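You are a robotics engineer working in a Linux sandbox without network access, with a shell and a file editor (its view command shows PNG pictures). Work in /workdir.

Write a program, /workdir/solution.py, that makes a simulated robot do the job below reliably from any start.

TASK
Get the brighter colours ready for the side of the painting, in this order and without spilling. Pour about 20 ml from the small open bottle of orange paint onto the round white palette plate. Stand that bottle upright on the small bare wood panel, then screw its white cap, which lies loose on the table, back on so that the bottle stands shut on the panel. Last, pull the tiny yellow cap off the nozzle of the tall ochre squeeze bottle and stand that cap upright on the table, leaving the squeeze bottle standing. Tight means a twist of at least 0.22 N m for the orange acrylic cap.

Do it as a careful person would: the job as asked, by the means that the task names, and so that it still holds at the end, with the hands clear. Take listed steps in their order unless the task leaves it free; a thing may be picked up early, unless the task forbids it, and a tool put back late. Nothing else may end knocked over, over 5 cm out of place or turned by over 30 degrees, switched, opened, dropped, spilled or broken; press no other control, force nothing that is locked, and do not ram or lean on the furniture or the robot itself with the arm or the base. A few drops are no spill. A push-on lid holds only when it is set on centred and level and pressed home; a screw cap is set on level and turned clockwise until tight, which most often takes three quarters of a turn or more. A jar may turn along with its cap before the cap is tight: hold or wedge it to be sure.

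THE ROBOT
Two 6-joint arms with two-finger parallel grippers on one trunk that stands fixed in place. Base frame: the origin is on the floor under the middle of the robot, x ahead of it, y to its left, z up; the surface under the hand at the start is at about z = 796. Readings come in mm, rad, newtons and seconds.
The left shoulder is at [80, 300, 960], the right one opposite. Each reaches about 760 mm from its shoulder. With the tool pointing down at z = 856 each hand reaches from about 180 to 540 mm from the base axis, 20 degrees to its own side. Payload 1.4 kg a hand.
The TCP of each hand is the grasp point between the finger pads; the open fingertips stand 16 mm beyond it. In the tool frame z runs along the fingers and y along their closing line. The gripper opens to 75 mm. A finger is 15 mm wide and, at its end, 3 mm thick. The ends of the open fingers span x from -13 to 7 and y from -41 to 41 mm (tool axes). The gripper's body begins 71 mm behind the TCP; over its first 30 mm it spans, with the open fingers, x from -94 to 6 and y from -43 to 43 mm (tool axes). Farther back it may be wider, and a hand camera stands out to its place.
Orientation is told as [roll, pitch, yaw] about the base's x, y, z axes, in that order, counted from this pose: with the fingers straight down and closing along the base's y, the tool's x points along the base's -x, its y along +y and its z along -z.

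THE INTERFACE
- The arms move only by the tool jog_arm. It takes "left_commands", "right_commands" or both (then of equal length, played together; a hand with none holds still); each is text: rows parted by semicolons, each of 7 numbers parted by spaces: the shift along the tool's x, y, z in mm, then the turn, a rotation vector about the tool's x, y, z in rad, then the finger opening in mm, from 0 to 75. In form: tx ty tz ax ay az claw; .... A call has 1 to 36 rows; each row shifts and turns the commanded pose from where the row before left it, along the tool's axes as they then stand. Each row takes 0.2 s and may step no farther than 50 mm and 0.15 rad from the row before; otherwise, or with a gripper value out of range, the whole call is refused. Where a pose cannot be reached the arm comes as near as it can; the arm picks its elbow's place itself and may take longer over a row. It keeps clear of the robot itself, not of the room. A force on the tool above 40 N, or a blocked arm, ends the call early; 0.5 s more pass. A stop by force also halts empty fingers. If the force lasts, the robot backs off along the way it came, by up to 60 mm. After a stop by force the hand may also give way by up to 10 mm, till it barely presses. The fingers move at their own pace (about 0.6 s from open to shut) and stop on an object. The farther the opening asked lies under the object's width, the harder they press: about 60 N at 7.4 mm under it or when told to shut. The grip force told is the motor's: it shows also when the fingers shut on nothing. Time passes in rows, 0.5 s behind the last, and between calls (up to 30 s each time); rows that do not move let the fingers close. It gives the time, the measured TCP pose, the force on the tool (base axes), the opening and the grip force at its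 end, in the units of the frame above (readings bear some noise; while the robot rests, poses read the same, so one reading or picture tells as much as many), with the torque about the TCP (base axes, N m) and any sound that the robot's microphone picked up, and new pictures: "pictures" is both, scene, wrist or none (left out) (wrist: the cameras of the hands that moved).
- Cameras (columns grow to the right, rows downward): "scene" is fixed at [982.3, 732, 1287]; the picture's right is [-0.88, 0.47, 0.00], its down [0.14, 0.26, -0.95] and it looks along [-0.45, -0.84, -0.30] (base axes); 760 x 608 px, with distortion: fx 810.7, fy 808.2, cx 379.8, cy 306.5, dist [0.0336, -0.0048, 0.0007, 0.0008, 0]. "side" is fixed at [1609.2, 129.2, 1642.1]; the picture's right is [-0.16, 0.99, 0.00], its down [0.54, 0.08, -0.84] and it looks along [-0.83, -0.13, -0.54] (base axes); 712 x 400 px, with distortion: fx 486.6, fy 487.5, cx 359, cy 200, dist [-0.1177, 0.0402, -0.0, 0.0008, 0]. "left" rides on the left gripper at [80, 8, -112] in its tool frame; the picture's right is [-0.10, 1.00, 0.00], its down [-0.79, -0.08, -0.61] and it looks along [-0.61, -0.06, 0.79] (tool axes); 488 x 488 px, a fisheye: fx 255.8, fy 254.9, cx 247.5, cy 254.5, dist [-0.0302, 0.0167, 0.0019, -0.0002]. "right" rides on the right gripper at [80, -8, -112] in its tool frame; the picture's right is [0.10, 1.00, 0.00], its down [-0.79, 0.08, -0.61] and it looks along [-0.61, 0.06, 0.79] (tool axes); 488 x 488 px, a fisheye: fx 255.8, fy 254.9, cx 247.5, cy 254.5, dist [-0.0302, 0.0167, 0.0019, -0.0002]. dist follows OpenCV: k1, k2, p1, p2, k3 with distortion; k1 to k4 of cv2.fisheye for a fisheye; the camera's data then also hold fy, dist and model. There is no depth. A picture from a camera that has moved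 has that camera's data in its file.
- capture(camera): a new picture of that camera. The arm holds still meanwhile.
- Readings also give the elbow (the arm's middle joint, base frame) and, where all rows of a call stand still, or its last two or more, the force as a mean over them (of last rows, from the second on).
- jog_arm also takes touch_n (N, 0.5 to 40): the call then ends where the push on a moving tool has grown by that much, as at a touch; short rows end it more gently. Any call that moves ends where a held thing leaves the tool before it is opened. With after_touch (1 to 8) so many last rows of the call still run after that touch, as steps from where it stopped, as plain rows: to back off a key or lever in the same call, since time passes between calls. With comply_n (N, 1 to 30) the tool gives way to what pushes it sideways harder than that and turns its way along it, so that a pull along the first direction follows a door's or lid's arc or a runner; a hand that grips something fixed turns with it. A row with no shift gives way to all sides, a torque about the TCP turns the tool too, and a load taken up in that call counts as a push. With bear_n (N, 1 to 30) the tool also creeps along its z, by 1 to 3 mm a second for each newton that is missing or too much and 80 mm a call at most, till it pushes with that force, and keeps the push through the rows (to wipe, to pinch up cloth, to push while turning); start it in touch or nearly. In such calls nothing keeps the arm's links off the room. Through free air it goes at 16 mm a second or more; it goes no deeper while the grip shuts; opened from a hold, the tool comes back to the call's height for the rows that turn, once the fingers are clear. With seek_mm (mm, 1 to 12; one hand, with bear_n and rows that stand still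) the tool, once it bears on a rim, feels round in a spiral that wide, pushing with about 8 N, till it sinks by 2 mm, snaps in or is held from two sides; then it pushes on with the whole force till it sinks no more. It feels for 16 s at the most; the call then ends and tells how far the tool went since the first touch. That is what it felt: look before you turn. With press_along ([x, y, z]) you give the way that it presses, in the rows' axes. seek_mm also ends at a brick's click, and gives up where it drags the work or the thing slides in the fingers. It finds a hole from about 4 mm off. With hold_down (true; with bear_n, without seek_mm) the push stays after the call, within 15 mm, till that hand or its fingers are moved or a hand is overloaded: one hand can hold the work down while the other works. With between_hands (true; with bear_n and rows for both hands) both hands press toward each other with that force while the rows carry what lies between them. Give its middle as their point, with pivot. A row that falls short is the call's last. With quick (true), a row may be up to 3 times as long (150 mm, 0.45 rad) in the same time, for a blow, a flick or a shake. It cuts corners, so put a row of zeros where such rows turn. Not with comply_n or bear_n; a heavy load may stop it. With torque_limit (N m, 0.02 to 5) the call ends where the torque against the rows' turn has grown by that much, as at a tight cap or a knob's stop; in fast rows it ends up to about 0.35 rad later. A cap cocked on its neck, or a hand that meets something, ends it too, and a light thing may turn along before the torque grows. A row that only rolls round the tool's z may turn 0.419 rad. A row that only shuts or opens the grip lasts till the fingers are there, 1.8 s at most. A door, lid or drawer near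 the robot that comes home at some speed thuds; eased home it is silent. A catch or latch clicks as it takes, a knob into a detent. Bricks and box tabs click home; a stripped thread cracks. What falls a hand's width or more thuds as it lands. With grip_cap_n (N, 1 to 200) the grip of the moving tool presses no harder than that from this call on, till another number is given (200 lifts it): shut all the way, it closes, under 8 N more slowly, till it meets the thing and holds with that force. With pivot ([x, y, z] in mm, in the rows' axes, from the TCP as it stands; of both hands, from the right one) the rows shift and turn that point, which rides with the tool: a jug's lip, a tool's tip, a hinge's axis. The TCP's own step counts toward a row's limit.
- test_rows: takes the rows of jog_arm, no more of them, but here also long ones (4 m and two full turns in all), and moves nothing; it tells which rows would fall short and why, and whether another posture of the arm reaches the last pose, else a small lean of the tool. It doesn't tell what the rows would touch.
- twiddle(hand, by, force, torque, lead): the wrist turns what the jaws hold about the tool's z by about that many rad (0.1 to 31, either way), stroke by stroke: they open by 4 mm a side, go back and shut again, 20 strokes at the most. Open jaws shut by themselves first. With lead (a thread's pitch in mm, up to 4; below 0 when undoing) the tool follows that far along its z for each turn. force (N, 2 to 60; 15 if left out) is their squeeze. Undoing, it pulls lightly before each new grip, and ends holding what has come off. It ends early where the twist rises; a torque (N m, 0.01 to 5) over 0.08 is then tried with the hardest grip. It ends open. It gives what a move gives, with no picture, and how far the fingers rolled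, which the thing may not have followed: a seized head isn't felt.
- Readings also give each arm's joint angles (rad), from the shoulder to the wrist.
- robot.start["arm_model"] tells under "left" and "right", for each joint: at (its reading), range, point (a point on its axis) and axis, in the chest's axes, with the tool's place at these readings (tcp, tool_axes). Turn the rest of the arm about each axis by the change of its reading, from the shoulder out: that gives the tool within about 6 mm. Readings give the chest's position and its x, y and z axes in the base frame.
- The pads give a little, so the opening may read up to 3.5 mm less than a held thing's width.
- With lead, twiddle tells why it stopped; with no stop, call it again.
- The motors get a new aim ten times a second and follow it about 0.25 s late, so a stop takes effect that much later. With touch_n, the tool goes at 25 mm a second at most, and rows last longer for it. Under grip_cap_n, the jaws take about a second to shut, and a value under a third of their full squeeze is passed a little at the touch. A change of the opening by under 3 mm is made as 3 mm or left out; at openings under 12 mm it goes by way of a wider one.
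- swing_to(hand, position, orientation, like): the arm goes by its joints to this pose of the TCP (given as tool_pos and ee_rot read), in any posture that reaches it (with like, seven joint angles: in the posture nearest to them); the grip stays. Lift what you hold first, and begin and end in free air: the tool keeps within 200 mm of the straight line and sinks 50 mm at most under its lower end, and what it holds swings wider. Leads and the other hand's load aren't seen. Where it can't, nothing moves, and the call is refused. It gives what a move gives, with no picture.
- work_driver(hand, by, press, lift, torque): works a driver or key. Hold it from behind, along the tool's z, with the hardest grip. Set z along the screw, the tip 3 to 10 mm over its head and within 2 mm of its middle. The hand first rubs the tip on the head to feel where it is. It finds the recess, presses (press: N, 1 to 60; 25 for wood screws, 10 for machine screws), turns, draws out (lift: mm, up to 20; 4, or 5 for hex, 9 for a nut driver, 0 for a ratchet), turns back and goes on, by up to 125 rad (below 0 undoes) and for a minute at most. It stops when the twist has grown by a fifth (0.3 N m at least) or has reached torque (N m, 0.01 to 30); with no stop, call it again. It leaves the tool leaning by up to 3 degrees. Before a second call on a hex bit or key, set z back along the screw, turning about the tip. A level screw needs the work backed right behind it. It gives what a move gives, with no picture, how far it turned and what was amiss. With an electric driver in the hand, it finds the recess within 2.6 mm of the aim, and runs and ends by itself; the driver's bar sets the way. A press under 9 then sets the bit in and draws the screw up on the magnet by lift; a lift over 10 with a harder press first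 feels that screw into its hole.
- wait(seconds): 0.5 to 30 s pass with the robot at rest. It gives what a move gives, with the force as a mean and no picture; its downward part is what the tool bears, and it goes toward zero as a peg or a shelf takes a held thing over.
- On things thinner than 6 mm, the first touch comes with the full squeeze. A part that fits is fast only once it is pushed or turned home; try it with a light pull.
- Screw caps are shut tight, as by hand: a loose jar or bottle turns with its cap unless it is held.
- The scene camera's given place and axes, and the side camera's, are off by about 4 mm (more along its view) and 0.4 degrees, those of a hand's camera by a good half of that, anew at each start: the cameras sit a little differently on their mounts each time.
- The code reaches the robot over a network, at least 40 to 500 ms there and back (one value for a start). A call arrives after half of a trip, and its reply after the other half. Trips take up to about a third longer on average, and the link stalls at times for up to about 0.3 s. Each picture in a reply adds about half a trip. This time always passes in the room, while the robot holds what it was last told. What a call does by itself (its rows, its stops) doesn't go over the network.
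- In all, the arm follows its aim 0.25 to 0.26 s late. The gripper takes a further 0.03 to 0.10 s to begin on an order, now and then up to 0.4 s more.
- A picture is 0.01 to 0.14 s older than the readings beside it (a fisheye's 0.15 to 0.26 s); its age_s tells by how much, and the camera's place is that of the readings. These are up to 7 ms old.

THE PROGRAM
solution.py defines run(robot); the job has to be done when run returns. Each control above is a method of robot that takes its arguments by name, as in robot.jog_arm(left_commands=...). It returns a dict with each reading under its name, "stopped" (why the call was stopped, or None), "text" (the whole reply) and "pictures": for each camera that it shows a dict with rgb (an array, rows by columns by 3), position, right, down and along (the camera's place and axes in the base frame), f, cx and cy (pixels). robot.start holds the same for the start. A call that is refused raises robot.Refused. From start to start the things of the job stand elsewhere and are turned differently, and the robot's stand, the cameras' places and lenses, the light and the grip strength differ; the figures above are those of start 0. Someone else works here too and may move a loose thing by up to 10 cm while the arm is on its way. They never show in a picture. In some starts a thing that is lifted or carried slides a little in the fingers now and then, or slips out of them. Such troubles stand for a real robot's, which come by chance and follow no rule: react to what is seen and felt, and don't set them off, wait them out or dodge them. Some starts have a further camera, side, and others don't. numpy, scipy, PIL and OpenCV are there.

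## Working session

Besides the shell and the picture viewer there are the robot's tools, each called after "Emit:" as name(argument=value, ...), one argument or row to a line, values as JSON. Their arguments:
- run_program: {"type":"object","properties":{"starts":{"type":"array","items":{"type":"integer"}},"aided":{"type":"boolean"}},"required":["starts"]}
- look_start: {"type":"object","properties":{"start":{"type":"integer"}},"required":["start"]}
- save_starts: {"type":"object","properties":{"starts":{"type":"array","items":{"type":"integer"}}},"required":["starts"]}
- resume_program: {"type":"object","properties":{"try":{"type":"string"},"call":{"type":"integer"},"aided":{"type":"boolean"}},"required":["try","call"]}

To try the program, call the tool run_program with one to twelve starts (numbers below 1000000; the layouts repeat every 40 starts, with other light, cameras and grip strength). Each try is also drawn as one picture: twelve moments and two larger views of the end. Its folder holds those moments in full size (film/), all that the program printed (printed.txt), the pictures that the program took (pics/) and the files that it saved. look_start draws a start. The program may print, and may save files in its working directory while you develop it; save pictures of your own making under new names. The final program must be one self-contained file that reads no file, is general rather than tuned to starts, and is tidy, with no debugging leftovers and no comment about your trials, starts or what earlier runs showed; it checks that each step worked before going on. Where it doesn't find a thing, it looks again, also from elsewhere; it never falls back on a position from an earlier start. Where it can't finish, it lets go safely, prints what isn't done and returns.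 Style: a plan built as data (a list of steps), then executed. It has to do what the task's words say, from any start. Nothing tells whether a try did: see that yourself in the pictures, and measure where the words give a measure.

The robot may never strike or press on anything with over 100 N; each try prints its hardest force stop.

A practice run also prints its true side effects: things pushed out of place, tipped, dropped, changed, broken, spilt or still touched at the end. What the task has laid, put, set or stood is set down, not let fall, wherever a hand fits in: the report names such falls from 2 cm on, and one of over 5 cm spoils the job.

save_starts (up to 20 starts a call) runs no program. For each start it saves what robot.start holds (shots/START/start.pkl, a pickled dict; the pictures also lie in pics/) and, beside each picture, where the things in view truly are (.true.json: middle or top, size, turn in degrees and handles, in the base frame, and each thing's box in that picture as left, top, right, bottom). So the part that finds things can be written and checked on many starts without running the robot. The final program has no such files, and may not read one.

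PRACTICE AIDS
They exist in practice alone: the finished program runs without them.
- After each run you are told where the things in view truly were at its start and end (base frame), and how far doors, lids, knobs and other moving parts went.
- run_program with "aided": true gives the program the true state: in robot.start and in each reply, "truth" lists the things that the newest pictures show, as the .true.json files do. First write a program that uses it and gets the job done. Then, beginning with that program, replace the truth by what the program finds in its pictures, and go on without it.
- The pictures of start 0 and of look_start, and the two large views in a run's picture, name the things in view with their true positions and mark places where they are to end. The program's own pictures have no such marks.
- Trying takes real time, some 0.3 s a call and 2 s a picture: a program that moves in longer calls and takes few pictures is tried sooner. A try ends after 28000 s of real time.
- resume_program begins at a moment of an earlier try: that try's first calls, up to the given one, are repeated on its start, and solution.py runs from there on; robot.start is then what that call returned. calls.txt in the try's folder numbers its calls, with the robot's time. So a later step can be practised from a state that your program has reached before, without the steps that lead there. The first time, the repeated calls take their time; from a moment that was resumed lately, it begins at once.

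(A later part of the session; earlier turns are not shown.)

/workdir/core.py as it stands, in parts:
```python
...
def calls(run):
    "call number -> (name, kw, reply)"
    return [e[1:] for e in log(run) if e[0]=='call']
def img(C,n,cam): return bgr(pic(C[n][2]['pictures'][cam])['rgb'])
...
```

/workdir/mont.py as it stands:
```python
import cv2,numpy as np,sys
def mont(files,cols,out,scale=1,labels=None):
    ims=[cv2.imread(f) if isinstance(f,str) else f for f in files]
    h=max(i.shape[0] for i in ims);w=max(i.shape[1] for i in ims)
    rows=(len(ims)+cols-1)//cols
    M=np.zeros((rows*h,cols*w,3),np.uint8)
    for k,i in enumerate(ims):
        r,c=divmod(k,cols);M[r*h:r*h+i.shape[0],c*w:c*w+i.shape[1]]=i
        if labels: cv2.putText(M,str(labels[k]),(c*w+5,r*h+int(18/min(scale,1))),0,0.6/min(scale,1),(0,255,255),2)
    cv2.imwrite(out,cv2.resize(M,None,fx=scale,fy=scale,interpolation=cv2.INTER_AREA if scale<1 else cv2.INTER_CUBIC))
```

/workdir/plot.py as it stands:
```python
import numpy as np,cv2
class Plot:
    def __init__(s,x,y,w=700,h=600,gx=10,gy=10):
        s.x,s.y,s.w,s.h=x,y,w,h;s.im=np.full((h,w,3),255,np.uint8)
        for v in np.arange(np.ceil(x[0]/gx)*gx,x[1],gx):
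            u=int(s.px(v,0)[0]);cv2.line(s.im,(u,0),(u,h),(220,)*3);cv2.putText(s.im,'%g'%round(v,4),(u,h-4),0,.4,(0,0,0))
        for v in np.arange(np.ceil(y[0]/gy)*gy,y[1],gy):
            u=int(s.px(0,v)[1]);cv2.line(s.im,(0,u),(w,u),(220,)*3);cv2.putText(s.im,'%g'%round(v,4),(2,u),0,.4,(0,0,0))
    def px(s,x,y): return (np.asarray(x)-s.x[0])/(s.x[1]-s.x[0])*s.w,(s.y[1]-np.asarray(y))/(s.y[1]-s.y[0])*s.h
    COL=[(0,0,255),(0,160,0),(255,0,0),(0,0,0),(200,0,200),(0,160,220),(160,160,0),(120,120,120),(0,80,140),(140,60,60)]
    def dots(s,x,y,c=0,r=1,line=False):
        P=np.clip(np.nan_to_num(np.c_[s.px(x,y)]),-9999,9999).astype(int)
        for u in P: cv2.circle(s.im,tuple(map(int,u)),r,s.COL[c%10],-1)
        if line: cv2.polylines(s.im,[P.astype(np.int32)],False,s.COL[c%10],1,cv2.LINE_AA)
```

```bash
cd /workdir; awk '/^== pour/{c++} c==1' runs/030_start388/trace.txt | awk '/^== pour/,/^== take the orange/' | cut -c1-190 | head -40; echo ......; awk '/^== stand the bottle/,/^== set the white/' runs/030_start388/trace.txt | grep -v "room share\|right right\|scene\|left left" | cut -c1-170 | sed 's/cmd-q.*off/off/' | head -150
```

```text
== pour 20 ml on the plate call 34
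   fuse #35 right room share 0.30 n 121 [ 0.   0.   0.  -0.2  0.1  0.1] 
   notice #35 right plate no []
   fuse #36 scene plate share 1.00 n 95 [1.8 2.9 1.7 0.1 0.1 0.1] 
   fuse #37 right room share 0.29 n 125 [ 0.  -0.  -0.  -0.3 -0.2  0.1] 
   fuse #37 right bottle share 0.91 n 82 [-0.1 -0.4  0.1 -0.6  0.2  0. ] 
   fuse #38 scene squeeze share 0.96 n 142 [ 1.8  3.2  1.6 -1.3  0.9 -0.1] 
   route [[748.0, -114.0, 938.0]]
 #39 r t 59.8 tcp [ 747.1 -111.4  943.1] cmd-q [-0.4  0.2 -1.5 -2.1 -0.3  1. ] gap 46.0 F [-8.8, -2.6, -1.3] M [-0.04, -0.06, 0.01]   off [ 0.7 -2.6 -5.1  0.5  0.1 -0.2]
 #40 r t 61.4 tcp [ 747.8 -112.1  941.3] cmd-q [-0.3  0.  -0.7 -3.5 -0.1  1. ] gap 46.0 F [-6.6, -0.7, -1.0] M [-0.07, 0.04, 0.0]   off [-0.  -1.9 -3.3  0.1  0.2 -0.3]
   fuse #41 right room share 0.19 n 54 [ 0.   0.  -0.   0.3 -3.3  3.2] REJECTED
   fuse #41 right bottle share 0.96 n 85 [-1.   1.6 -0.9  0.4 -1.5 -1.2] 
   fuse #41 right plate share 0.72 n 38 [-1.5 -5.6  0.6  0.5 -0.9 -0.3] 
 #42 r t 64.5 tcp [ 750.7 -104.5  918.5] cmd-q [-0.3 -0.3  0.1 -3.7  0.1  1.3] gap 46.0 F [1.1, 0.8, 0.2] M [-0.14, 0.05, -0.01]   off [-0.5 -1.6 -1.   0.4  0.1 -0.3]
   fuse #43 right room share 0.21 n 61 [ 0.  -0.   0.   0.2 -1.  -0.5] 
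   fuse #43 right bottle share 0.97 n 86 [-0.4  0.7 -0.2  0.3 -1.  -1.1] 
   fuse #43 right plate share 1.00 n 50 [-11.1   0.8   1.    0.7  -0.7  -0.3] 
 #44 r t 67.2 tcp [ 742.8 -107.8  889.1] cmd-q [ 0.  0. -0.  0. -0.  0.] gap 46.0 F [-2.4, 0.1, 0.2] M [-0.05, -0.01, -0.02]  stopped in row 4 (right hand): the arm was blocked; the commande
FAILED the right arm was stopped: stopped in row 4 (right hand): the arm was blocked; the commanded pose is now the measured one
-- err  | 118s l[0. 0. 0. 0. 0. 0.] r[ 0.5  0.3 -0.1  4.  -1.1 -0.7]
== take the orange bottle call 44
......
== stand the bottle on the panel call 73
   notice #74 right panel no []
   route [[443.0, -210.0, 942.0]]
 #77 r t 128.5 tcp [ 443.9 -209.8  942.6] off [-0.4 -0.1 -0.6 -1.7  3.9 -1. ]
   fuse #78 right bottle share 0.98 n 89 [ 1.3 -1.5 -0.7 -2.6 -3.4 -0.6] 
   fuse #78 right panel share 0.93 n 43 [ 2.  -0.4 -5.2 -0.4 -0.1 -0.5] 
 #79 r t 131.0 tcp [ 449.2 -209.4  906.2] off [-4.9 -0.6 -1.7 -1.7  3.6 -0.2]
   fuse #80 right bottle share 0.96 n 87 [ 1.  -0.9 -0.  -1.8 -2.3 -0.4] 
 #81 r t 133.1 tcp [ 445.9 -210.1  902.4] off [-1.7  0.2  0.3 -0.4  1.3  0.3]
 #82 r t 134.7 tcp [ 447.8 -209.3  896.8] off [-3.5 -0.6 -4.1 -0.9  2.1  0.4]
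 #83 r t 136.2 tcp [ 448.  -209.2  896. ] cmd-q [-0.   1.  -1.7  6.9  1.   1. ] gap 46.0 F [-1.6, 1.0, 3.6] M [0.0, 0.25, 0.01]  
 #84 r t 138.0 tcp [ 451.  -208.   897.1] cmd-q [ 0.1  0.3 -2.   7.   0.3  1.4] gap 75.0 F [-1.0, 1.1, 2.7] M [-0.04, -0.02, -0.02] {'grip_cap_n': 20} 
   put bottle [ 451.4 -206.2  875.5] {}
 #85 r t 140.8 tcp [ 395.1 -158.9  920.3] off [-1.2  0.9  5.7 -1.3  2.4 -0.4]
   fuse #86 right bottle share 0.98 n 127 [ 8.8 -4.4  0.6  1.   0.5  0. ] 
-- err  | 47s l[0. 0. 0. 0. 0. 0.] r[ 0.5  0.4 -0.1  4.2 -1.4 -0.6]
== hold the bottle with the left hand call 86
   route [[400.0, -270.0, 1080.0]]
 #88 r t 145.0 tcp [ 393.2 -272.4 1074. ] off [ 6.8  2.4  6.  -1.2  3.5  0.1]
   route [[467.0, -130.0, 919.0]]
 #91 l t 151.1 tcp [ 467.8 -127.8  919.7] off [-0.4 -1.8 -0.7 -0.   0.4 -0.5]
   fuse #92 left bottle share 0.95 n 124 [ 9.4 -1.4  6.8  0.4 -0.1 -0. ] 
 #93 l t 153.4 tcp [ 472.9 -130.9  928.7] off [-4.8  1.3 -9.6  1.7 -0.5  0. ]
 #94 l t 155.0 tcp [ 468.8 -130.6  923. ] off [-0.7  1.1 -3.9  0.8 -0.5  0.5]
   fuse #95 left bottle share 0.95 n 126 [ 0.3  0.5 -0.2  0.3  0.1 -0. ] 
 #96 l t 157.3 tcp [ 466.3 -154.5  894.8] off [-0.4 -0.  -2.7  0.5 -0.5  0.3]
   fuse #97 left bottle share 0.95 n 121 [-0.6 -0.2  0.3 -0.3  0.2 -0. ] 
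 #98 l t 159.9 tcp [ 462.  -204.2  886.8] off [-0.5 -0.1 -2.7  0.5  0.3  0.3]
   fuse #99 left bottle share 0.95 n 111 [ 0.1 -0.5  1.   0.4  0.  -0. ] 
 #100 l t 162.2 tcp [ 462.4 -204.3  886.8] cmd-q [-0.1  0.4 -0.2  0.3 -0.1  0.1] gap 47.0 F [-0.2, 0.5, 0.6] M [0.02, 0.02, -0.04] {'grip_cap_n': 45} 
-- err  | 25s l[-0.2  0.7  0.3  1.3  0.3  2.1] r[ 0.6  0.3 -0.1  4.2 -1.3 -0.6]
== take the white cap call 100
   fuse #101 right cap share 0.93 n 78 [-2.5 -4.1 -5.2  0.5 -1.4  0.2] 
   route [[400.0, -317.0, 884.0]]
 #103 r t 166.1 tcp [ 404.1 -315.9  878. ] off [-4.1 -1.5  6.2 -1.8  2.4  0.6]
   fuse #104 right cap share 0.95 n 80 [-2.6  0.6 -1.9 -0.6 -1.3 -0.1] 
 #105 r t 168.6 tcp [ 430.8 -313.1  837. ] off [-4.6 -1.7  5.4 -1.6  3.1  0.2]
   fuse #106 right cap share 0.76 n 64 [-6.1  2.2  2.3 -0.8  0.6 -1.1] 
 #107 r t 170.6 tcp [ 425.2 -312.2  842.3] off [-1.5 -1.7  1.  -0.5  1.5 -0.1]
   fuse #108 right cap share 0.76 n 64 [-0.3  0.3  0.9  0.7 -0.4  0.3] 
 #109 r t 172.7 tcp [ 439.5 -309.8  825.1] off [-7.8 -3.2 -5.7 -0.7  3.6 -0.3]
   fuse #110 right cap share 0.89 n 75 [-1.2  0.  -0.9 -0.2 -0.4 -0.1] 
 #111 r t 174.8 tcp [ 441.6 -310.4  825.6] off [-10.1  -2.6  -6.5  -0.6   2.4   0.
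 #112 r t 176.4 tcp [ 441.3 -312.3  825.2] off [-9.8 -0.7 -6.1 -0.3  2.3  0.2]
 #113 r t 178.0 tcp [ 441.3 -312.3  824.7] off [-9.8 -0.6 -5.6 -0.4  2.1 -0.1]
 #114 r t 179.6 tcp [ 441.2 -310.8  824.5] off [-9.7 -2.1 -5.4 -0.4  2.1 -0.3]
   fuse #115 right cap share 0.88 n 74 [-2.2 -1.2 -1.5 -0.6  1.2 -0.3] 
 #116 r t 181.7 tcp [ 441.6 -311.4  825.4] off [-10.8  -1.9  -6.4  -0.5   2.6  -0
 #117 r t 183.2 tcp [ 441.2 -312.3  825. ] off [-10.4  -1.   -6.   -0.4   2.5   
 #118 r t 184.8 tcp [ 441.1 -312.6  824. ] off [-10.3  -0.6  -5.1  -0.4   2.2  
 #119 r t 186.4 tcp [ 440.8 -312.   823.8] off [-10.   -1.3  -4.8  -0.4   2.   
   fuse #120 right cap share 0.90 n 76 [-2.2 -1.4 -2.2 -0.9  1.3 -0.1] 
 #121 r t 188.5 tcp [ 440.4 -311.2  824.7] off [-10.1  -2.4  -6.   -0.4   2.2  
 #122 r t 190.0 tcp [ 440.3 -312.6  824. ] off [-10.   -0.9  -5.3  -0.4   2.2  -
 #123 r t 191.6 tcp [ 440.3 -312.6  823.4] off [-10.   -0.9  -4.7  -0.3   2.    
 #124 r t 193.2 tcp [ 440.  -312.9  822. ] off [-9.7 -0.6 -3.3 -0.4  2.1 -0. ]
   fuse #125 right cap share 0.92 n 77 [-3.  -2.2 -3.9 -1.8  1.4 -0.4] REJECTED
   fuse #125 right cap share 0.92 n 77 [-3.  -2.3 -3.9 -1.8  1.4 -0.4] REJECTED
   notice #125 right cap no [(np.float64(0.74), [433.0, -315.0]), (np.float64(0.12), [372.0, -194.0])]
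 #126 r t 196.0 tcp [ 381.4 -317.1  854.8] off [23.8  0.9 24.7  0.4 -3.7  0.5]
   fuse #127 right cap share 1.00 n 84 [ 3.3  0.3  2.6 -0.8 -0.7 -0.1] 
   route [[396.0, -317.0, 884.0]]
 #129 r t 198.9 tcp [ 378.2 -318.7  863.1] off [17.5  2.  21.1 -0.5 -2.8  0.5]
   fuse #130 right cap share 0.93 n 78 [ 2.2  0.7 -0.8 -0.8 -0.8 -0.1] 
 #131 r t 201.0 tcp [ 389.1 -317.2  878.3] off [ 6.8  0.6  5.9 -0.2 -0.6 -0.1]
   fuse #132 right cap share 0.94 n 79 [ 2.5  1.4 -1.5 -1.3 -0.6 -0.2] 
 #133 r t 203.4 tcp [ 425.2 -312.2  840. ] off [-2.3 -1.9  3.1 -1.1  1.6 -0. ]
   fuse #134 right cap share 0.85 n 71 [-0.   1.5 -1.3 -0.2 -0.5  0. ] 
 #135 r t 205.5 tcp [ 441.4 -310.6  824.7] off [-10.7  -2.5  -5.8  -1.4   4.2   
   fuse #136 right cap share 0.88 n 74 [ 0.3  0.4 -1.1 -1.7 -1.  -0.2] 
 #137 r t 207.6 tcp [ 441.9 -311.   825.8] off [-11.1  -2.   -7.   -0.7   3.    
 #138 r t 209.2 tcp [ 442.2 -311.3  825.6] off [-11.4  -1.8  -6.9  -0.3   2.3  -
 #139 r t 210.7 tcp [ 442.  -312.5  824.9] off [-11.2  -0.5  -6.2  -0.2   2.4  -
 #140 r t 212.3 tcp [ 441.8 -312.7  824.5] off [-11.   -0.4  -5.7  -0.2   2.5  
   fuse #141 right cap share 0.87 n 73 [-4.8 -2.3 -0.2 -0.5  1.  -0.3] 
 #142 r t 214.4 tcp [ 442.4 -310.4  825.2] off [-12.3  -2.9  -6.4  -0.6   2.8  
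 #143 r t 215.9 tcp [ 441.7 -312.3  824.6] off [-11.6  -1.   -5.8  -0.5   2.8  
 #144 r t 217.5 tcp [ 441.  -312.2  823.7] off [-10.9  -1.1  -4.9  -0.5   2.3  
 #145 r t 219.0 tcp [ 440.7 -312.4  823.4] off [-10.6  -1.   -4.6  -0.3   2.3   
   fuse #146 right cap share 0.93 n 78 [-4.1 -1.9 -1.7 -0.7  0.2  0. ] 
 #147 r t 221.1 tcp [ 441.6 -312.3  824.4] off [-12.1  -1.4  -5.7  -0.4   2.7   
 #148 r t 222.7 tcp [ 441.4 -312.7  824. ] off [-12.   -1.   -5.4  -0.3   2.8  -
 #149 r t 224.2 tcp [ 440.7 -312.6  823.1] off [-11.2  -1.1  -4.5  -0.3   2.2  -
 #150 r t 225.8 tcp [ 438.7 -312.5  821.5] off [-9.2 -1.2 -2.9 -0.2  2.  -0.2]
   fuse #151 right cap share 0.88 n 74 [-5.5 -1.  -3.8 -0.5  1.1 -0.2] REJECTED
   fuse #151 right cap share 0.88 n 74 [-5.6 -1.  -3.7 -0.5  1.1 -0.2] REJECTED
   notice #151 right cap no [(np.float64(0.63), [430.0, -314.0]), (np.float64(0.47), [446.0, -171.0]), (np.float64(0.26), [524.0, -468.0])]
 #152 r t 228.9 tcp [ 364.9 -320.5  853.1] off [24.   2.7 25.1  0.2 -4.   0.6]
   fuse #153 right cap share 0.99 n 83 [ 2.4 -3.7  2.7 -0.6 -0.2 -0.1] 
   route [[395.0, -318.0, 884.0]]
 #155 r t 231.5 tcp [ 373.9 -319.8  861.3] off [20.8  2.1 22.7 -0.1 -3.1  0.3]
   fuse #156 right cap share 0.98 n 82 [ 0.3 -0.4 -0.3 -1.  -0.1 -0.1] 
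 #157 r t 233.6 tcp [ 389.2 -318.3  878.9] off [ 5.5  0.6  5.  -0.3 -0.7 -0.1
   fuse #158 right cap share 0.94 n 79 [ 0.4  1.1 -0.4 -0.9 -0.9  0. ] 
 #159 r t 236.1 tcp [ 421.5 -316.3  838. ] off [ 0.2  0.9  4.9 -1.1  1.2  0.1]
   fuse #160 right cap share 0.81 n 68 [-2.2  0.9 -0.  -0.2  0.8 -0.1] 
 #161 r t 238.2 tcp [ 440.6 -315.3  825. ] off [-11.2   0.8  -6.1  -1.2   4.5   
   fuse #162 right cap share 0.90 n 76 [-0.2 -0.3 -1.1 -0.1 -0.4 -0. ] 
 #163 r t 240.3 tcp [ 441.8 -314.9  825.9] off [-12.4   0.3  -7.2  -0.5   3.1   
 #164 r t 241.9 tcp [ 441.7 -314.6  825.9] off [-12.4   0.   -7.2   0.2   2.7   
 #165 r t 243.4 tcp [ 441.4 -314.6  825.2] off [-12.1   0.   -6.5   0.2   2.7  
 #166 r t 245.0 tcp [ 441.2 -314.3  825. ] off [-11.9  -0.2  -6.3   0.2   2.7   
   fuse #167 right cap share 0.92 n 77 [-3.3 -0.7 -0.8 -1.4  0.2 -0.2] 
 #168 r t 247.1 tcp [ 441.6 -315.5  825.7] off [-12.7   0.8  -7.   -0.1   2.8  
 #169 r t 248.7 tcp [ 440.9 -315.   824.6] off [-12.    0.2  -5.9   0.    2.8 
 #170 r t 250.2 tcp [ 440.1 -314.7  824. ] off [-11.2  -0.1  -5.3  -0.1   2.6  
 #171 r t 251.8 tcp [ 439.9 -314.7  823.5] off [-11.   -0.   -4.8  -0.1   2.3  
   fuse #172 right cap share 0.96 n 81 [-4.2 -1.1 -1.9 -1.1  1.1 -0.2] 
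 #173 r t 253.9 tcp [ 440.8 -314.   824.8] off [-12.4  -0.9  -6.2  -0.3   2.5  
 #174 r t 255.4 tcp [ 440.5 -314.1  824. ] off [-12.1  -0.7  -5.5  -0.3   2.5  -
 #175 r t 257.0 tcp [ 438.3 -313.9  822. ] off [-9.8 -0.9 -3.4 -0.3  2.3 -0.1]
 #176 r t 258.5 tcp [ 438.  -314.   821.6] off [-9.6 -0.8 -3.  -0.2  2.1 -0.1]
   fuse #177 right cap share 0.89 n 75 [-6.1 -0.5 -3.5 -0.9  1.2 -0.2] REJECTED
   fuse #177 right cap share 0.89 n 75 [-6.3 -0.5 -3.4 -0.9  1.1 -0.1] REJECTED
   notice #177 right cap no [(np.float64(0.61), [428.0, -315.0]), (np.float64(0.3), [405.0, -183.0]), (np.float64(0.06), [496.0, -457.0])]
 #178 r t 261.6 tcp [ 365.7 -320.3  856.6] off [23.5  1.5 22.3 -0.7 -3.7 -0.1]
   fuse #179 right cap share 1.00 n 84 [ 1.4 -5.9  2.  -0.2 -0.8  0. ] 
   route [[394.0, -319.0, 884.0]]
 #181 r t 264.3 tcp [ 371.1 -319.5  862.7] off [22.5  0.5 21.1 -0.8 -3.7  0.1
   fuse #182 right cap share 0.98 n 82 [-1.  -1.1  0.5 -1.1 -0.6 -0. ] 
 #183 r t 266.4 tcp [ 384.1 -319.2  874.5] off [ 9.4  0.   9.2 -0.6 -1.4 -0.2
 #184 r t 268.0 tcp [ 391.4 -320.4  881.8] off [ 2.2  1.2  1.9 -0.  -0.2  0.2
   fuse #185 right cap share 0.89 n 75 [-1.5  1.3  0.1 -0.6 -0.2 -0. ] 
 #186 r t 270.5 tcp [ 420.9 -316.7  838. ] off [-0.5 -0.   4.6 -1.1  1.5  0.2]
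   fuse #187 right cap share 0.76 n 64 [-3.9 -1.4  1.1 -0.1 -0.6  0.1] 
 #188 r t 272.6 tcp [ 432.  -315.6  818.7] cmd-q [ 0. -0. -0.  0. -0.  0.] gap 50.0 F [-0.7, 0.8, 0.2] M [-0.02, 0.01, -0.05]  stopped in row 4 (right hand): the force on
FAILED the right arm was stopped: stopped in row 4 (right hand): the force on the tool passed its limit at 40 N (the readings are from after the stop); the commanded pose
-- err  | 150s l[-0.2  0.7  0.3  1.3  0.3  2. ] r[ 0.6 -0.1  0.1  4.3 -1.2 -0.6]
== take the white cap call 188
   fuse #189 right cap share 0.95 n 80 [-3.7 -1.   1.6 -0.   0.1 -0. ] 
   route [[393.0, -319.0, 884.0]]
 #191 r t 275.6 tcp [ 389.5 -320.8  881.3] off [ 3.4  1.5  2.5 -0.  -0.3  0.2]
   fuse #192 right cap share 0.96 n 81 [-0.4 -4.  -0.6 -0.7 -0.2 -0. ] 
 #193 r t 278.1 tcp [ 419.2 -318.5  842. ] off [ 0.6  1.   0.8  0.  -0.2 -0. ]
   fuse #194 right cap share 0.86 n 72 [-0.3  0.8 -0.5 -0.5 -1.5  0.1] 
 #195 r t 280.2 tcp [ 425.2 -316.   818.7] off [ 2.6 -0.7  0.  -0.  -0.2  0.2]
   fuse #196 right cap share 0.92 n 77 [-2.9 -1.2  1.4  0.2  0.8 -0. ] 
 #197 r t 282.3 tcp [ 427.4 -316.8  818.6] off [0.2 0.  0.3 0.1 0.  0. ]
   fuse #198 right cap share 0.98 n 82 [-3.1 -1.2  1.2  0.6  0.5 -0. ] 
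 #199 r t 284.6 tcp [ 428.1 -316.5  818.4] cmd-q [-0.   0.  -0.1  0.   0.1 -0.3] gap 28.8 F [-0.6, 0.2, 0.8] M [0.0, 0.05, 0.03] {'grip_cap_n': 30} 
   put cap [ 433.8 -316.3  807.6] ('right',)
 #200 r t 286.4 tcp [ 427.3 -317.9  847. ] off [ 0.2  1.2  1.8  0.2 -0.5  0.1]
   fuse #201 right cap share 0.87 n 46 [-1.1  0.3  0.3 -0.3  0.4 -0. ] 
-- err  | 20s l[-0.2  0.7  0.3  1.3  0.3  2. ] r[ 0.6 -0.1  0.1  4.3 -1.2 -0.6]
== set the white cap on the neck call 201
```

```bash
cd /workdir; ls runs/030_start388/film; awk '/^== set the white/,/^== let go of the bottle call 290/' runs/030_start388/trace.txt | grep -v "room share\|right right\|left left" | cut -c1-190 | sed 's/cmd-q.*gap/gap/' | awk 'NR<=100' | cut -c1-175
```

```text
00_0s.png
01_33s.png
02_69s.png
03_136s.png
04_197s.png
05_287s.png
06_409s.png
07_445s.png
08_464s.png
09_507s.png
10_540s.png
11_560s.png
== set the white cap on the neck call 201
   fuse #202 scene bottle share 0.65 n 84 [ -8.9 -11.7  -6.6   0.7   1.    0. ] 
   fuse #202 scene squeeze share 0.95 n 140 [ 2.   3.4  0.7 -1.   0.5 -0.2] 
   route [[421.0, -263.0, 987.0], [458.0, -218.0, 991.0]]
 #203 r t 293.9 tcp [ 460.9 -220.5  990.4] gap 28.8 F [-4.5, 0.6, -2.5] M [-0.03, -0.02, -0.05]   off [-2.4  2.6  0.6  0.1  0.   0.3]
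 #204 r t 295.5 tcp [ 457.5 -218.3  987.3] gap 28.8 F [2.8, -0.5, -0.1] M [-0.05, -0.01, 0.04]   off [ 1.   0.4  3.7 -0.  -0.5  0.2]
   fuse #205 right cap share 1.00 n 52 [-1.7 -5.2  2.1 -0.   0.5 -0. ] 
   fuse #205 right bottle share 1.00 n 125 [ 1.1 -2.3  4.8  1.5 -0.7 -0. ] 
 #206 r t 297.7 tcp [ 459.5 -217.   976. ] gap 28.8 F [3.5, -1.5, 1.5] M [-0.06, 0.03, 0.04]   off [ 0.3  0.6 -0.3  0.3 -0.2 -0. ]
   fuse #207 right cap share 1.00 n 52 [-1.1 -3.7  1.2  0.3 -0.4  0. ] 
   fuse #207 right bottle share 0.99 n 122 [-0.5 -3.3  2.4  1.5 -0.7  0. ] 
 #208 r t 299.9 tcp [ 459.9 -216.8  966.3] gap 28.8 F [0.0, -1.1, 1.5] M [-0.01, 0.06, -0.01]   off [0.4 0.8 0.3 0.2 0.  0.1]
   fuse #209 right cap share 0.98 n 51 [-0.6 -2.1  0.2  0.6  0.4 -0. ] 
   fuse #209 right bottle share 0.93 n 114 [-0.6 -2.1  0.7  1.1 -0.4 -0. ] 
 #210 r t 302.0 tcp [ 460.3 -216.7  965.3] gap 28.8 F [2.8, -0.6, 1.8] M [-0.02, 0.01, 0.0]   off [-0.   0.8  0.4  0.2 -0.1  0.2]
 #211 r t 304.0 tcp [ 461.5 -213.4  957.7] gap 28.8 F [2.3, -0.7, 4.9] M [-0.04, 0.21, 0.0]   off [ -1.2  -2.5 -10.   -1.5   0.7  -0.2]
   fuse #212 right cap share 1.00 n 51 [-0.1 -1.   0.8  0.2  0.   0. ] 
 #213 r t 306.7 tcp [ 458.6 -217.   965.4] gap 28.8 F [2.4, -0.1, 1.3] M [0.07, 0.06, -0.03]   off [ 1.2 -0.2 -0.2 -0.4 -0.  -0.2]
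 #214 r t 308.3 tcp [ 459.1 -216.1  964.8] gap 28.8 F [-2.0, -0.8, -1.0] M [0.01, 0.01, 0.02]   off [ 0.7 -1.   0.4 -0.3 -0.  -0. ]
 #215 r t 309.8 tcp [ 461.3 -216.8  967.5] gap 28.8 F [-3.8, -0.3, -1.8] M [0.0, -0.01, 0.04]   off [-1.5 -0.4 -2.3  0.   0.1 -0. ]
 #216 r t 311.4 tcp [ 460.4 -216.9  965.2] gap 28.8 F [2.2, -0.9, 1.4] M [0.05, 0.06, 0.03]   off [-0.6 -0.2  0.   0.1 -0.1  0.1]
 #217 r t 313.4 tcp [ 460.9 -216.   958.3] gap 28.8 F [2.0, -0.7, 8.1] M [-0.04, 0.21, 0.0]   off [ -1.   -1.1 -11.   -0.8   0.6   0.2]
   fuse #218 right cap share 1.00 n 52 [-0.1 -1.1  0.2  0.2 -0.   0. ] 
 #219 r t 316.1 tcp [ 460.8 -213.4  968.5] gap 28.8 F [-0.6, -0.6, 0.9] M [0.01, 0.02, 0.03]   off [-0.2 -0.6 -3.3 -0.3  0.4  0.1]
 #220 r t 317.6 tcp [ 460.7 -214.3  961.9] gap 28.8 F [-0.7, 0.3, 1.1] M [0.02, 0.01, 0.02]   off [-0.2  0.3  3.3  0.3 -0.5  0.1]
 #221 r t 319.2 tcp [ 461.1 -213.9  962.9] gap 28.8 F [3.3, -1.3, 1.2] M [0.0, 0.03, 0.01]   off [-0.5 -0.1  2.4  0.2 -0.2 -0.1]
 #222 r t 320.8 tcp [ 461.1 -214.4  963.2] gap 28.8 F [3.8, -0.1, 0.7] M [-0.03, -0.05, 0.0]   off [-0.5  0.4  2.1  0.2 -0.2 -0.1]
 #223 r t 322.3 tcp [ 459.5 -214.2  964.1] gap 28.8 F [2.5, -0.3, -0.8] M [-0.06, -0.03, 0.0]   off [ 1.1  0.2  1.1  0.3 -0.4 -0. ]
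 #224 r t 324.3 tcp [ 461.1 -213.3  950. ] gap 28.8 F [1.6, -1.0, 3.0] M [-0.11, 0.14, 0.0]   off [-0.6 -0.7 -2.8 -0.2  0.3 -0.1]
   fuse #225 right cap share 1.00 n 53 [-0.1 -1.   0.3 -0.2  0.3 -0. ] 
-- err  | 41s l[-0.2  0.7  0.3  1.2  0.3  2. ] r[ 0.6 -0.1  0.2  4.2 -1.4 -0.6]
== screw the white cap tight call 225
 #226 r t 326.6 tcp [ 460.4 -213.4  950. ] gap 41.8 F [1.8, 0.5, 1.3] M [-0.01, 0.07, -0.01] {'grip_cap_n': 20} 
   put cap [ 460.5 -210.9  940.4] {}
 #227 r t 328.5 tcp [ 459.3 -215.6  956.5] gap 41.8 F [-4.7, -0.6, -0.8] M [0.02, -0.07, 0.04]   off [-0.1 -0.2 -3.7 -0.4  0.1  0.2]
 #228 r t 331.5 tcp [ 460.4 -216.2  955.2] gap 41.8 F [-5.5, 0.0, -2.0] M [-0.02, -0.02, -0.02]   off [ 0.5  0.3 -2.4 -0.4  0.   0.4]
   fuse #229 right cap share 1.00 n 84 [ 1.2 -1.5  0.6 -1.2  0.1 -0. ] 
 #230 r t 333.6 tcp [ 462.5 -217.1  954.3] gap 41.8 F [-5.0, 1.2, -2.5] M [-0.03, -0.02, -0.03]   off [-0.7  0.4 -1.4 -0.1  0.2 -0. ]
 #231 r t 335.4 tcp [ 462.4 -216.4  954.7] gap 28.2 F [-1.5, -0.9, -0.8] M [0.0, -0.02, 0.01] {'grip_cap_n': 50} 
 #232 r t 336.9 tcp [ 462.3 -216.8  954.6] gap 28.2 F [5.7, 0.0, 4.6] M [-0.15, 0.19, 0.07]   off [-0.7  0.1 -7.7 -0.3  0.3 -0.1]
 #233 r t 344.1 tcp [ 456.5 -215.6  953.9] gap 28.2 F [3.0, 0.4, 5.1] M [-0.11, 0.24, 0.06] {'torque_limit': 0.35} 
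 #234 r t 345.9 tcp [ 456.5 -215.8  954. ] gap 42.2 F [1.6, -0.1, 2.4] M [0.06, -0.01, 0.06] {'grip_cap_n': 200} 
 #235 r t 350.7 tcp [ 461.9 -216.1  953.8] gap 42.2 F [-5.9, 0.6, -1.9] M [-0.06, -0.01, -0.04]   off [-0.1 -0.7 -0.9 -0.3  0.3 -0. ]
   fuse #236 right cap share 1.00 n 84 [ 0.8 -0.4 -0.4 -0.8  0.1 -0. ] 
 #237 r t 352.9 tcp [ 462.7 -216.2  954.2] gap 28.5 F [-1.4, 0.0, -0.3] M [-0.05, 0.01, 0.02] {'grip_cap_n': 50} 
 #238 r t 354.5 tcp [ 462.9 -216.5  953.8] gap 28.5 F [4.7, 0.9, 5.7] M [-0.26, 0.12, 0.03]   off [-0.7 -0.4 -7.1 -0.2  0.4 -0.3]
 #239 r t 361.7 tcp [ 457.2 -215.6  953.3] gap 28.5 F [4.1, -0.9, 3.5] M [0.0, 0.2, 0.09] {'torque_limit': 0.35} 
 #240 r t 363.4 tcp [ 457.3 -215.6  952.8] gap 42.5 F [1.8, 0.1, 0.3] M [-0.02, -0.03, 0.03] {'grip_cap_n': 200} 
 #241 r t 368.2 tcp [ 461.2 -215.8  953.5] gap 42.5 F [-7.1, 0.8, -2.0] M [-0.04, -0.01, -0.02]   off [ 1.1 -1.1 -0.7 -0.1 -0.2 -0. ]
   fuse #242 right cap share 1.00 n 84 [ 0.2 -1.1 -1.  -0.6 -0.3 -0. ] 
 #243 r t 370.3 tcp [ 462.2 -217.6  952.2] gap 42.5 F [-2.2, -0.4, 1.3] M [-0.04, 0.0, -0.02]   off [ 0.2  0.1  0.2  0.2 -0.  -0. ]
 #244 r t 372.0 tcp [ 462.7 -217.2  952.4] gap 28.2 F [0.6, 0.0, 1.4] M [-0.07, 0.02, 0.0] {'grip_cap_n': 50} 
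 #245 r t 373.6 tcp [ 462.1 -217.5  952.3] gap 28.2 F [5.4, -0.1, 5.0] M [-0.22, 0.2, 0.03]   off [ 0.1 -0.1 -5.8 -0.   0.5  0.1]
 #246 r t 380.8 tcp [ 455.7 -216.5  951. ] gap 28.2 F [3.4, -1.5, 4.2] M [-0.14, 0.42, 0.09] {'torque_limit': 0.35} 
 #247 r t 382.5 tcp [ 455.6 -216.5  951.1] gap 42.2 F [0.1, -0.5, 0.0] M [0.02, 0.01, 0.0] {'grip_cap_n': 200} 
 #248 r t 387.3 tcp [ 462.3 -217.2  953. ] gap 42.2 F [-5.1, -0.2, -1.9] M [-0.04, -0.04, -0.01]   off [ 0.2 -0.3 -0.6 -0.1  0.4 -0.1]
   fuse #249 right cap share 0.98 n 82 [-0.7 -1.1 -1.4 -0.5 -0.3 -0. ] 
 #250 r t 389.6 tcp [ 462.6 -215.6  954.1] gap 28.5 F [1.3, 0.2, 0.4] M [-0.01, -0.03, 0.01] {'grip_cap_n': 50} 
 #251 r t 391.1 tcp [ 462.2 -216.9  954. ] gap 28.5 F [5.9, 0.8, 5.1] M [-0.24, 0.25, 0.08]   off [-0.2 -1.1 -8.1  0.   0.8  0.3]
 #252 r t 399.9 tcp [ 455.8 -216.1  952.3] gap 28.5 F [3.9, -2.0, 3.8] M [-0.03, 0.36, 0.33] {'torque_limit': 0.35} 
 #253 r t 401.7 tcp [ 455.2 -215.3  952.5] gap 42.5 F [0.2, -0.2, -0.5] M [0.04, -0.02, 0.06] {'grip_cap_n': 200} 
 #254 r t 406.5 tcp [ 460.7 -218.2  952.6] gap 42.5 F [-6.8, 1.0, -1.9] M [-0.05, -0.05, -0.07]   off [ 1.5  0.2 -0.7 -0.2 -0.1  0.1]
   fuse #255 right cap share 0.99 n 83 [-1.2 -0.5 -1.4 -0.4 -0.9 -0. ] 
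 #256 r t 408.8 tcp [ 462.2 -216.6  953.8] gap 28.2 F [2.0, -0.4, 0.0] M [-0.02, 0.05, 0.03] {'grip_cap_n': 50} 
 #257 r t 410.3 tcp [ 461.1 -218.   953.2] gap 28.2 F [-0.4, 0.0, 2.4] M [-0.27, 0.29, 0.3]   off [ 0.6 -0.3 -7.7 -0.   0.9 -0.6]
 #258 r t 413.4 tcp [ 457.7 -216.6  953.3] gap 28.2 F [-0.9, -0.9, 0.9] M [0.03, 0.05, 0.06] {'torque_limit': 0.35} stopped in row 10 (right hand): the torque
 #259 r t 415.2 tcp [ 457.9 -216.6  953.4] gap 42.2 F [2.5, -0.7, 0.7] M [0.0, 0.01, 0.04] {'grip_cap_n': 200} 
 #260 r t 418.2 tcp [ 461.9 -218.   952.2] gap 42.2 F [-5.5, 0.5, -1.8] M [-0.01, -0.01, -0.02]   off [-0.1 -0.3 -0.7 -0.2  0.1  0.6]
   fuse #261 right cap share 0.97 n 75 [-3.3  0.3 -0.4 -0.7 -0.9 -0. ] 
 #262 r t 420.3 tcp [ 459.4 -218.   948.4] gap 42.2 F [5.0, 0.8, -0.1] M [-0.03, 0.02, -0.02]   off [ 1.3 -0.4  3.  -0.1 -0.6 -0. ]
 #263 r t 421.8 tcp [ 461.1 -218.9  950.2] gap 42.2 F [4.1, 1.0, 0.7] M [-0.01, 0.01, 0.0]   off [-0.5  0.5  1.2 -0.   0.1  0.1]
 #264 r t 423.6 tcp [ 461.3 -218.9  949.9] gap 28.5 F [2.1, 0.2, 0.9] M [-0.06, 0.02, -0.02] {'grip_cap_n': 50} 
 #265 r t 425.1 tcp [ 460.4 -219.1  950.4] gap 28.5 F [6.8, -1.1, 2.5] M [-0.07, 0.13, 0.38]   off [ 0.1  0.7 -2.1 -0.2  0.5 -1.2]
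 #266 r t 426.7 tcp [ 458.  -219.2  950.3] gap 28.5 F [4.5, -1.7, 2.1] M [-0.02, 0.09, 0.58]   off [ 2.2  0.8 -2.  -0.2  0.7 -2.2]
 #267 r t 428.3 tcp [ 455.5 -218.6  950. ] gap 28.5 F [4.6, -1.6, 3.4] M [0.01, 0.14, 0.77]   off [ 4.6  0.2 -1.6 -0.1  0.7 -3.2]
 #268 r t 430.0 tcp [ 457.2 -218.5  950.1] gap 41.5 F [2.1, 0.2, 0.5] M [0.0, 0.02, 0.01] {'grip_cap_n': 200} 
 #269 r t 432.6 tcp [ 463.1 -254.2 1012.5] gap 41.5 F [-10.1, 0.9, -5.1] M [-0.07, -0.24, -0.01]   off [-3.6  0.7  0.9  0.1  1.4 -0. ]
-- err  | 116s l[-0.2  0.7  0.3  1.2  0.3  2. ] r[ 0.6 -0.1  0.2  4.1 -1.5 -0.5]
== let go of the bottle call 269
 #270 l t 434.3 tcp [ 459.1 -205.6  886.8] gap 74.8 F [1.5, -0.6, -0.5] M [-0.01, 0.05, -0.03] {'grip_cap_n': 200} 
 #271 l t 437.1 tcp [ 469.6 -131.1  918.5] gap 74.8 F [3.4, -3.5, -0.6] M [0.0, -0.01, 0.08]   off [-0.3 -0.1  1.1  0.5  0.9  1.2]
   notice #272 scene bottle no []
   fuse #272 scene squeeze share 0.71 n 103 [ 1.5  2.4  0.6 -0.8  0.3 -0.2] 
   route [[398.0, 300.0, 966.0]]
 #273 l t 443.0 tcp [406.7 302.7 962.8] gap 74.8 F [-5.5, 0.7, -1.2] M [-0.02, -0.01, -0.01]   off [-8.3 -3.1  3.2  0.8  1.3  1.2]
   notice #274 right bottle no []
   notice #275 scene bottle no []
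   notice #276 scene bottle no []
   fuse #276 scene squeeze share 0.74 n 109 [ 1.3  2.4  0.5 -1.1  0.6 -0.3] 
   route [[400.0, -270.0, 1080.0]]
 #277 r t 449.6 tcp [ 400.2 -268.6 1078.4] gap 41.5 F [1.1, -1.4, -1.6] M [-0.04, -0.05, -0.01]   off [-0.2 -1.4  1.6 -0.1 -0.2  0.2]
   notice #278 right bottle no []
   notice #279 scene bottle no []
   fuse #279 scene squeeze share 0.77 n 114 [ 1.7  3.   0.8 -1.7  1.  -0.3] 
   route [[420.0, -130.0, 1060.0]]
 #280 r t 453.7 tcp [ 422.9 -130.  1061.7] gap 41.5 F [-2.7, -5.2, -3.8] M [0.06, 0.01, 0.08]   off [-2.9 -0.  -1.7 -0.4 -0.5  0.7]
   put bottle [ 503.2 -246.9  871.5] {}
   notice #281 right bottle no [(np.float64(0.08), [503.0, -247.0])]
   put bottle [ 503.2 -246.9  871.5] {}
   notice #282 scene bottle no []
```

```bash
cd /workdir; cat > t70.py <<'E'
from core import *
C=calls('030_start388')
for n in (42,44,45,46,47,48,49,50,51,52,53):
    k,kw,r=C[n]
    if k=='jog_arm':
        print(n,kw['right_commands'][:420]);print('   ',r['right_tool_pos'],r['right_ee_rot'],r['right_joint angles'])
print(C[44][2]['text'])
E
python3 t70.py; awk '/^== pour/{c++} c==2' runs/030_start388/trace.txt | grep -v "room share\|right right\|left left" | cut -c1-190 | head -24
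```

```text
42 1.64484 -6.84279 -0.49478 -0.00980 0.00169 0.04050 0.00000; 1.87207 -0.88081 -0.14719 -0.01446 -0.00209 0.04917 0.00000; 1.84677 -1.00297 -0.18548 -0.01443 -0.00205 0.04916 0.00000; 1.81447 -1.12293 -0.22355 -0.01439 -0.00201 0.04915 0.00000; 2.06530 -2.08346 -0.56362 -0.01471 -0.00462 0.04982 0.00000; 1.97575 -2.20969 -0.61851 -0.01467 -0.00459 0.04982 0.00000; 1.87858 -2.33008 -0.67247 -0.01463 -0.00456 0.04983 0.0
    [754.9, -108.3, 941.7] [1.601, -0.442, -1.495] [0.253, 1.107, 0.0, 1.218, -0.78, 1.735, 1.124]
44 -2.51535 5.70051 -2.08395 -0.01148 -0.00969 0.00475 0.00000; -2.50794 5.73585 -1.99396 -0.01148 -0.00969 0.00475 0.00000; -2.49950 5.77011 -1.90365 -0.01148 -0.00969 0.00475 0.00000; 0.00000 0.00000 0.00000 -0.00000 0.00000 -0.00000 0.00000
    [744.6, -111.5, 912.4] [1.536, -0.456, -1.476] [0.255, 1.103, 0.0, 1.293, -0.794, 1.747, 1.121]
48 -9.51638 23.03416 2.95592 -0.03829 -0.02238 -0.01508 0.00000; -9.78334 22.75447 4.04868 -0.03829 -0.02238 -0.01508 0.00000; -3.49747 6.08717 0.31326 -0.00100 0.01861 -0.05587 0.00000; -4.59712 5.38421 0.44988 0.00240 0.01295 -0.05577 0.00000; -4.66901 5.24438 0.32157 0.00226 0.01332 -0.05571 0.00000; -4.73810 5.11166 0.19325 0.00208 0.01366 -0.05566 0.00000; -4.80603 4.98498 0.06505 0.00187 0.01398 -0.05561 0.00000; 
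    [746.1, -113.5, 977.1] [1.517, -0.813, -1.401] [0.251, 0.956, 0.0, 1.239, -0.586, 1.691, 0.761]
49 0.00998 -0.61177 0.17404 0.00085 0.00264 -0.00021 0.00000; 0.00965 -0.61162 0.17459 0.00085 0.00264 -0.00021 0.00000; 0.00932 -0.61147 0.17514 0.00085 0.00264 -0.00021 0.00000; 0.00000 0.00000 -0.00000 -0.00000 -0.00000 -0.00000 0.00000
    [746.0, -113.8, 976.9] [1.511, -0.813, -1.389] [0.248, 0.955, 0.0, 1.237, -0.581, 1.681, 0.761]
51 13.77140 -13.99722 -0.53909 0.00389 0.00827 0.05430 0.00000; 3.60487 -2.24230 -0.10517 -0.01254 -0.00100 0.04961 0.00000; 2.17702 -0.93266 -0.23843 -0.01463 -0.00292 0.04988 0.00000; 2.14719 -1.06610 -0.27818 -0.01460 -0.00290 0.04989 0.00000; 2.14121 -2.12955 -0.52289 -0.01462 -0.00333 0.04992 0.00000; 2.04995 -2.25540 -0.57686 -0.01459 -0.00332 0.04994 0.00000; 1.95110 -2.37519 -0.63012 -0.01456 -0.00331 0.04995 0.
    [746.4, -109.5, 961.8] [1.648, -0.422, -1.421] [0.225, 1.061, 0.0, 1.272, -0.833, 1.614, 1.143]
53 2.33481 -3.53106 0.17448 0.00606 0.02263 -0.00265 0.00000; 2.33937 -3.52359 0.24874 0.00606 0.02263 -0.00265 0.00000; 2.34224 -3.51565 0.32304 0.00606 0.02263 -0.00265 0.00000; 0.00000 0.00000 0.00000 -0.00000 -0.00000 -0.00000 0.00000
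    [746.2, -105.9, 946.9] [1.6, -0.428, -1.353] [0.216, 1.082, 0.0, 1.25, -0.787, 1.557, 1.143]
time: 67.2
left_tool_pos: [398.4, 299.5, 886.1]
left_ee_rot: [0.007, -0.005, -0.011]
left_wrist_force: [0.3, 1.0, 0.6]
left_wrist_torque: [-0.02, -0.02, -0.03]
left_finger_gap: 75.0
left_grip_force: 0.1
left_joint angles: [0.005, 0.466, 0.0, 1.625, 1.045, 1.578, -0.005]
left_elbow: [197.9, 299.1, 1195.9]
right_tool_pos: [744.6, -111.5, 912.4]
right_ee_rot: [1.536, -0.456, -1.476]
right_wrist_force: [-2.4, 0.1, 0.2]
right_wrist_torque: [-0.05, -0.01, -0.02]
right_finger_gap: 46.0
right_grip_force: 40.0
right_joint angles: [0.255, 1.103, 0.0, 1.293, -0.794, 1.747, 1.121]
right_elbow: [307.2, -236.1, 1079.0]
right joints allow a turn about the tool's z of: [0.873, -3.142]
chest position: [-0.1, 0.0, 960.3]
chest axes: [[1.0, 0.0, 0.0], [0.0, 1.0, 0.0], [0.0, 0.0, 1.0]]
stops so far: 1
stopped in row 4 (right hand): the arm was blocked; the commanded pose is now the measured one
== pour 20 ml on the plate call 44
   fuse #45 right plate share 1.00 n 56 [ 4.5  2.5 -0.1 -0.3  0.2  0.6] 
   fuse #46 right bottle share 0.98 n 89 [-0.2  0.3 -0.2  0.2 -1.1 -1.2] 
   notice #47 scene squeeze no [(np.float64(0.21), [525.0, -336.0]), (np.float64(0.01), [499.0, -371.0])]
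   route [[742.0, -111.0, 939.0]]
 #48 r t 72.3 tcp [ 741.  -111.7  954.3] cmd-q [ 0.  -0.4 -3.7  2.1  0.4 -0.8] gap 46.0 F [-2.8, 0.6, -3.8] M [0.04, -0.07, -0.08]   off [  0.5   0.9 -15.4  -1.9   3.4   0.7]
 #49 r t 73.8 tcp [ 740.9 -112.   954.1] cmd-q [-0.  -0.2 -4.   2.4  0.2 -0.7] gap 46.0 F [-0.6, 0.3, -4.5] M [-0.03, -0.08, -0.04]   off [  0.7   1.2 -15.3  -1.9   3.1   0.2]
   fuse #50 right bottle share 0.96 n 85 [-0.5 -0.1 -0.1  0.1 -0.3 -0.2] 
   fuse #50 right plate share 0.67 n 35 [-0.3 -4.4  2.9  0.5  0.1  0.1] 
 #51 r t 77.0 tcp [ 743.6 -103.7  937.8] cmd-q [-0.   0.6 -1.1  0.2  0.1  0.1] gap 46.0 F [-1.8, -0.3, -0.1] M [-0.15, 0.11, 0.01]   off [ -0.9   1.9 -20.   -1.6   3.4   0.4]
   fuse #52 right bottle share 0.97 n 87 [-0.   0.2  0.4  0.2 -0.6 -0.6] 
   fuse #52 right plate share 0.87 n 45 [-5.1 -1.4 -0.3  0.1 -0.3 -0.1] 
 #53 r t 79.1 tcp [ 743.6 -100.3  923.6] cmd-q [-0.3  0.6 -1.7  0.9  0.7 -0.2] gap 46.0 F [-8.0, -1.8, 0.2] M [-0.06, -0.06, -0.03]   off [-0.9 -1.6 -6.  -0.8  0.9 -0.9]
 #54 r t 80.7 tcp [ 743.7 -101.   918.9] cmd-q [-0.   0.3 -0.6  0.6 -0.1 -0.4] gap 46.0 F [-2.6, 0.5, -0.6] M [0.01, -0.06, 0.01]   off [-0.9 -0.9 -1.4 -0.3  0.1 -0.5]
 #55 r t 82.6 tcp [ 743.7 -101.   918.8] cmd-q [ 0.   0.3 -0.6  0.6 -0.3 -0.5] gap 46.0 F [-0.4, -0.1, -1.1] M [-0.06, -0.01, 0.01] {'pictures': 'wrist'} 
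   paint 0.0 lean 64.3
 #56 r t 84.8 tcp [ 743.6 -101.   919. ] cmd-q [-0.1  0.5 -0.4 -0.4  0.1  0.3] gap 46.0 F [0.7, 0.0, 0.4] M [-0.13, 0.07, -0.02] {'pictures': 'wrist'} 
   paint 0.0 lean 65.6
 #57 r t 86.9 tcp [ 743.7 -101.2  918.5] cmd-q [-0.1  0.4 -0.3 -0.6  0.3  0.5] gap 46.0 F [1.2, -0.1, -0.9] M [-0.13, 0.08, -0.03] {'pictures': 'wrist'} 
   paint 0.0 lean 66.9
 #58 r t 89.1 tcp [ 743.3 -100.9  920.2] cmd-q [-0.2  0.5 -0.4 -0.7  0.4  0.6] gap 46.0 F [-1.4, -1.0, -0.6] M [-0.12, 0.04, -0.02] {'pictures': 'wrist'} 
   paint 0.0 lean 68.3
 #59 r t 91.2 tcp [ 743.2 -101.   920.1] cmd-q [-0.1  0.2 -0.3 -0.5  0.2  0.3] gap 46.0 F [-2.4, -0.6, -1.0] M [-0.11, 0.02, 0.0] {'pictures': 'wrist'} 
   paint 0.0 lean 70.2
```

```bash
cd /workdir; cat > t71.py <<'E'
from core import *
C=calls('030_start388')
ims=[]
for n in (47,87,102,128,154,180,190,202,272):
    im=img(C,n,'scene')[200:440,130:450];im=cv2.resize(im,None,fx=1.3,fy=1.3,interpolation=cv2.INTER_CUBIC)
    cv2.putText(im,str(n),(5,20),0,.7,(0,255,0),2);ims.append(im)
cv2.imwrite('v/a.png',np.vstack([np.hstack(ims[i:i+3]) for i in (0,3,6)]))
E
python3 t71.py
```

```text
(no output)
```

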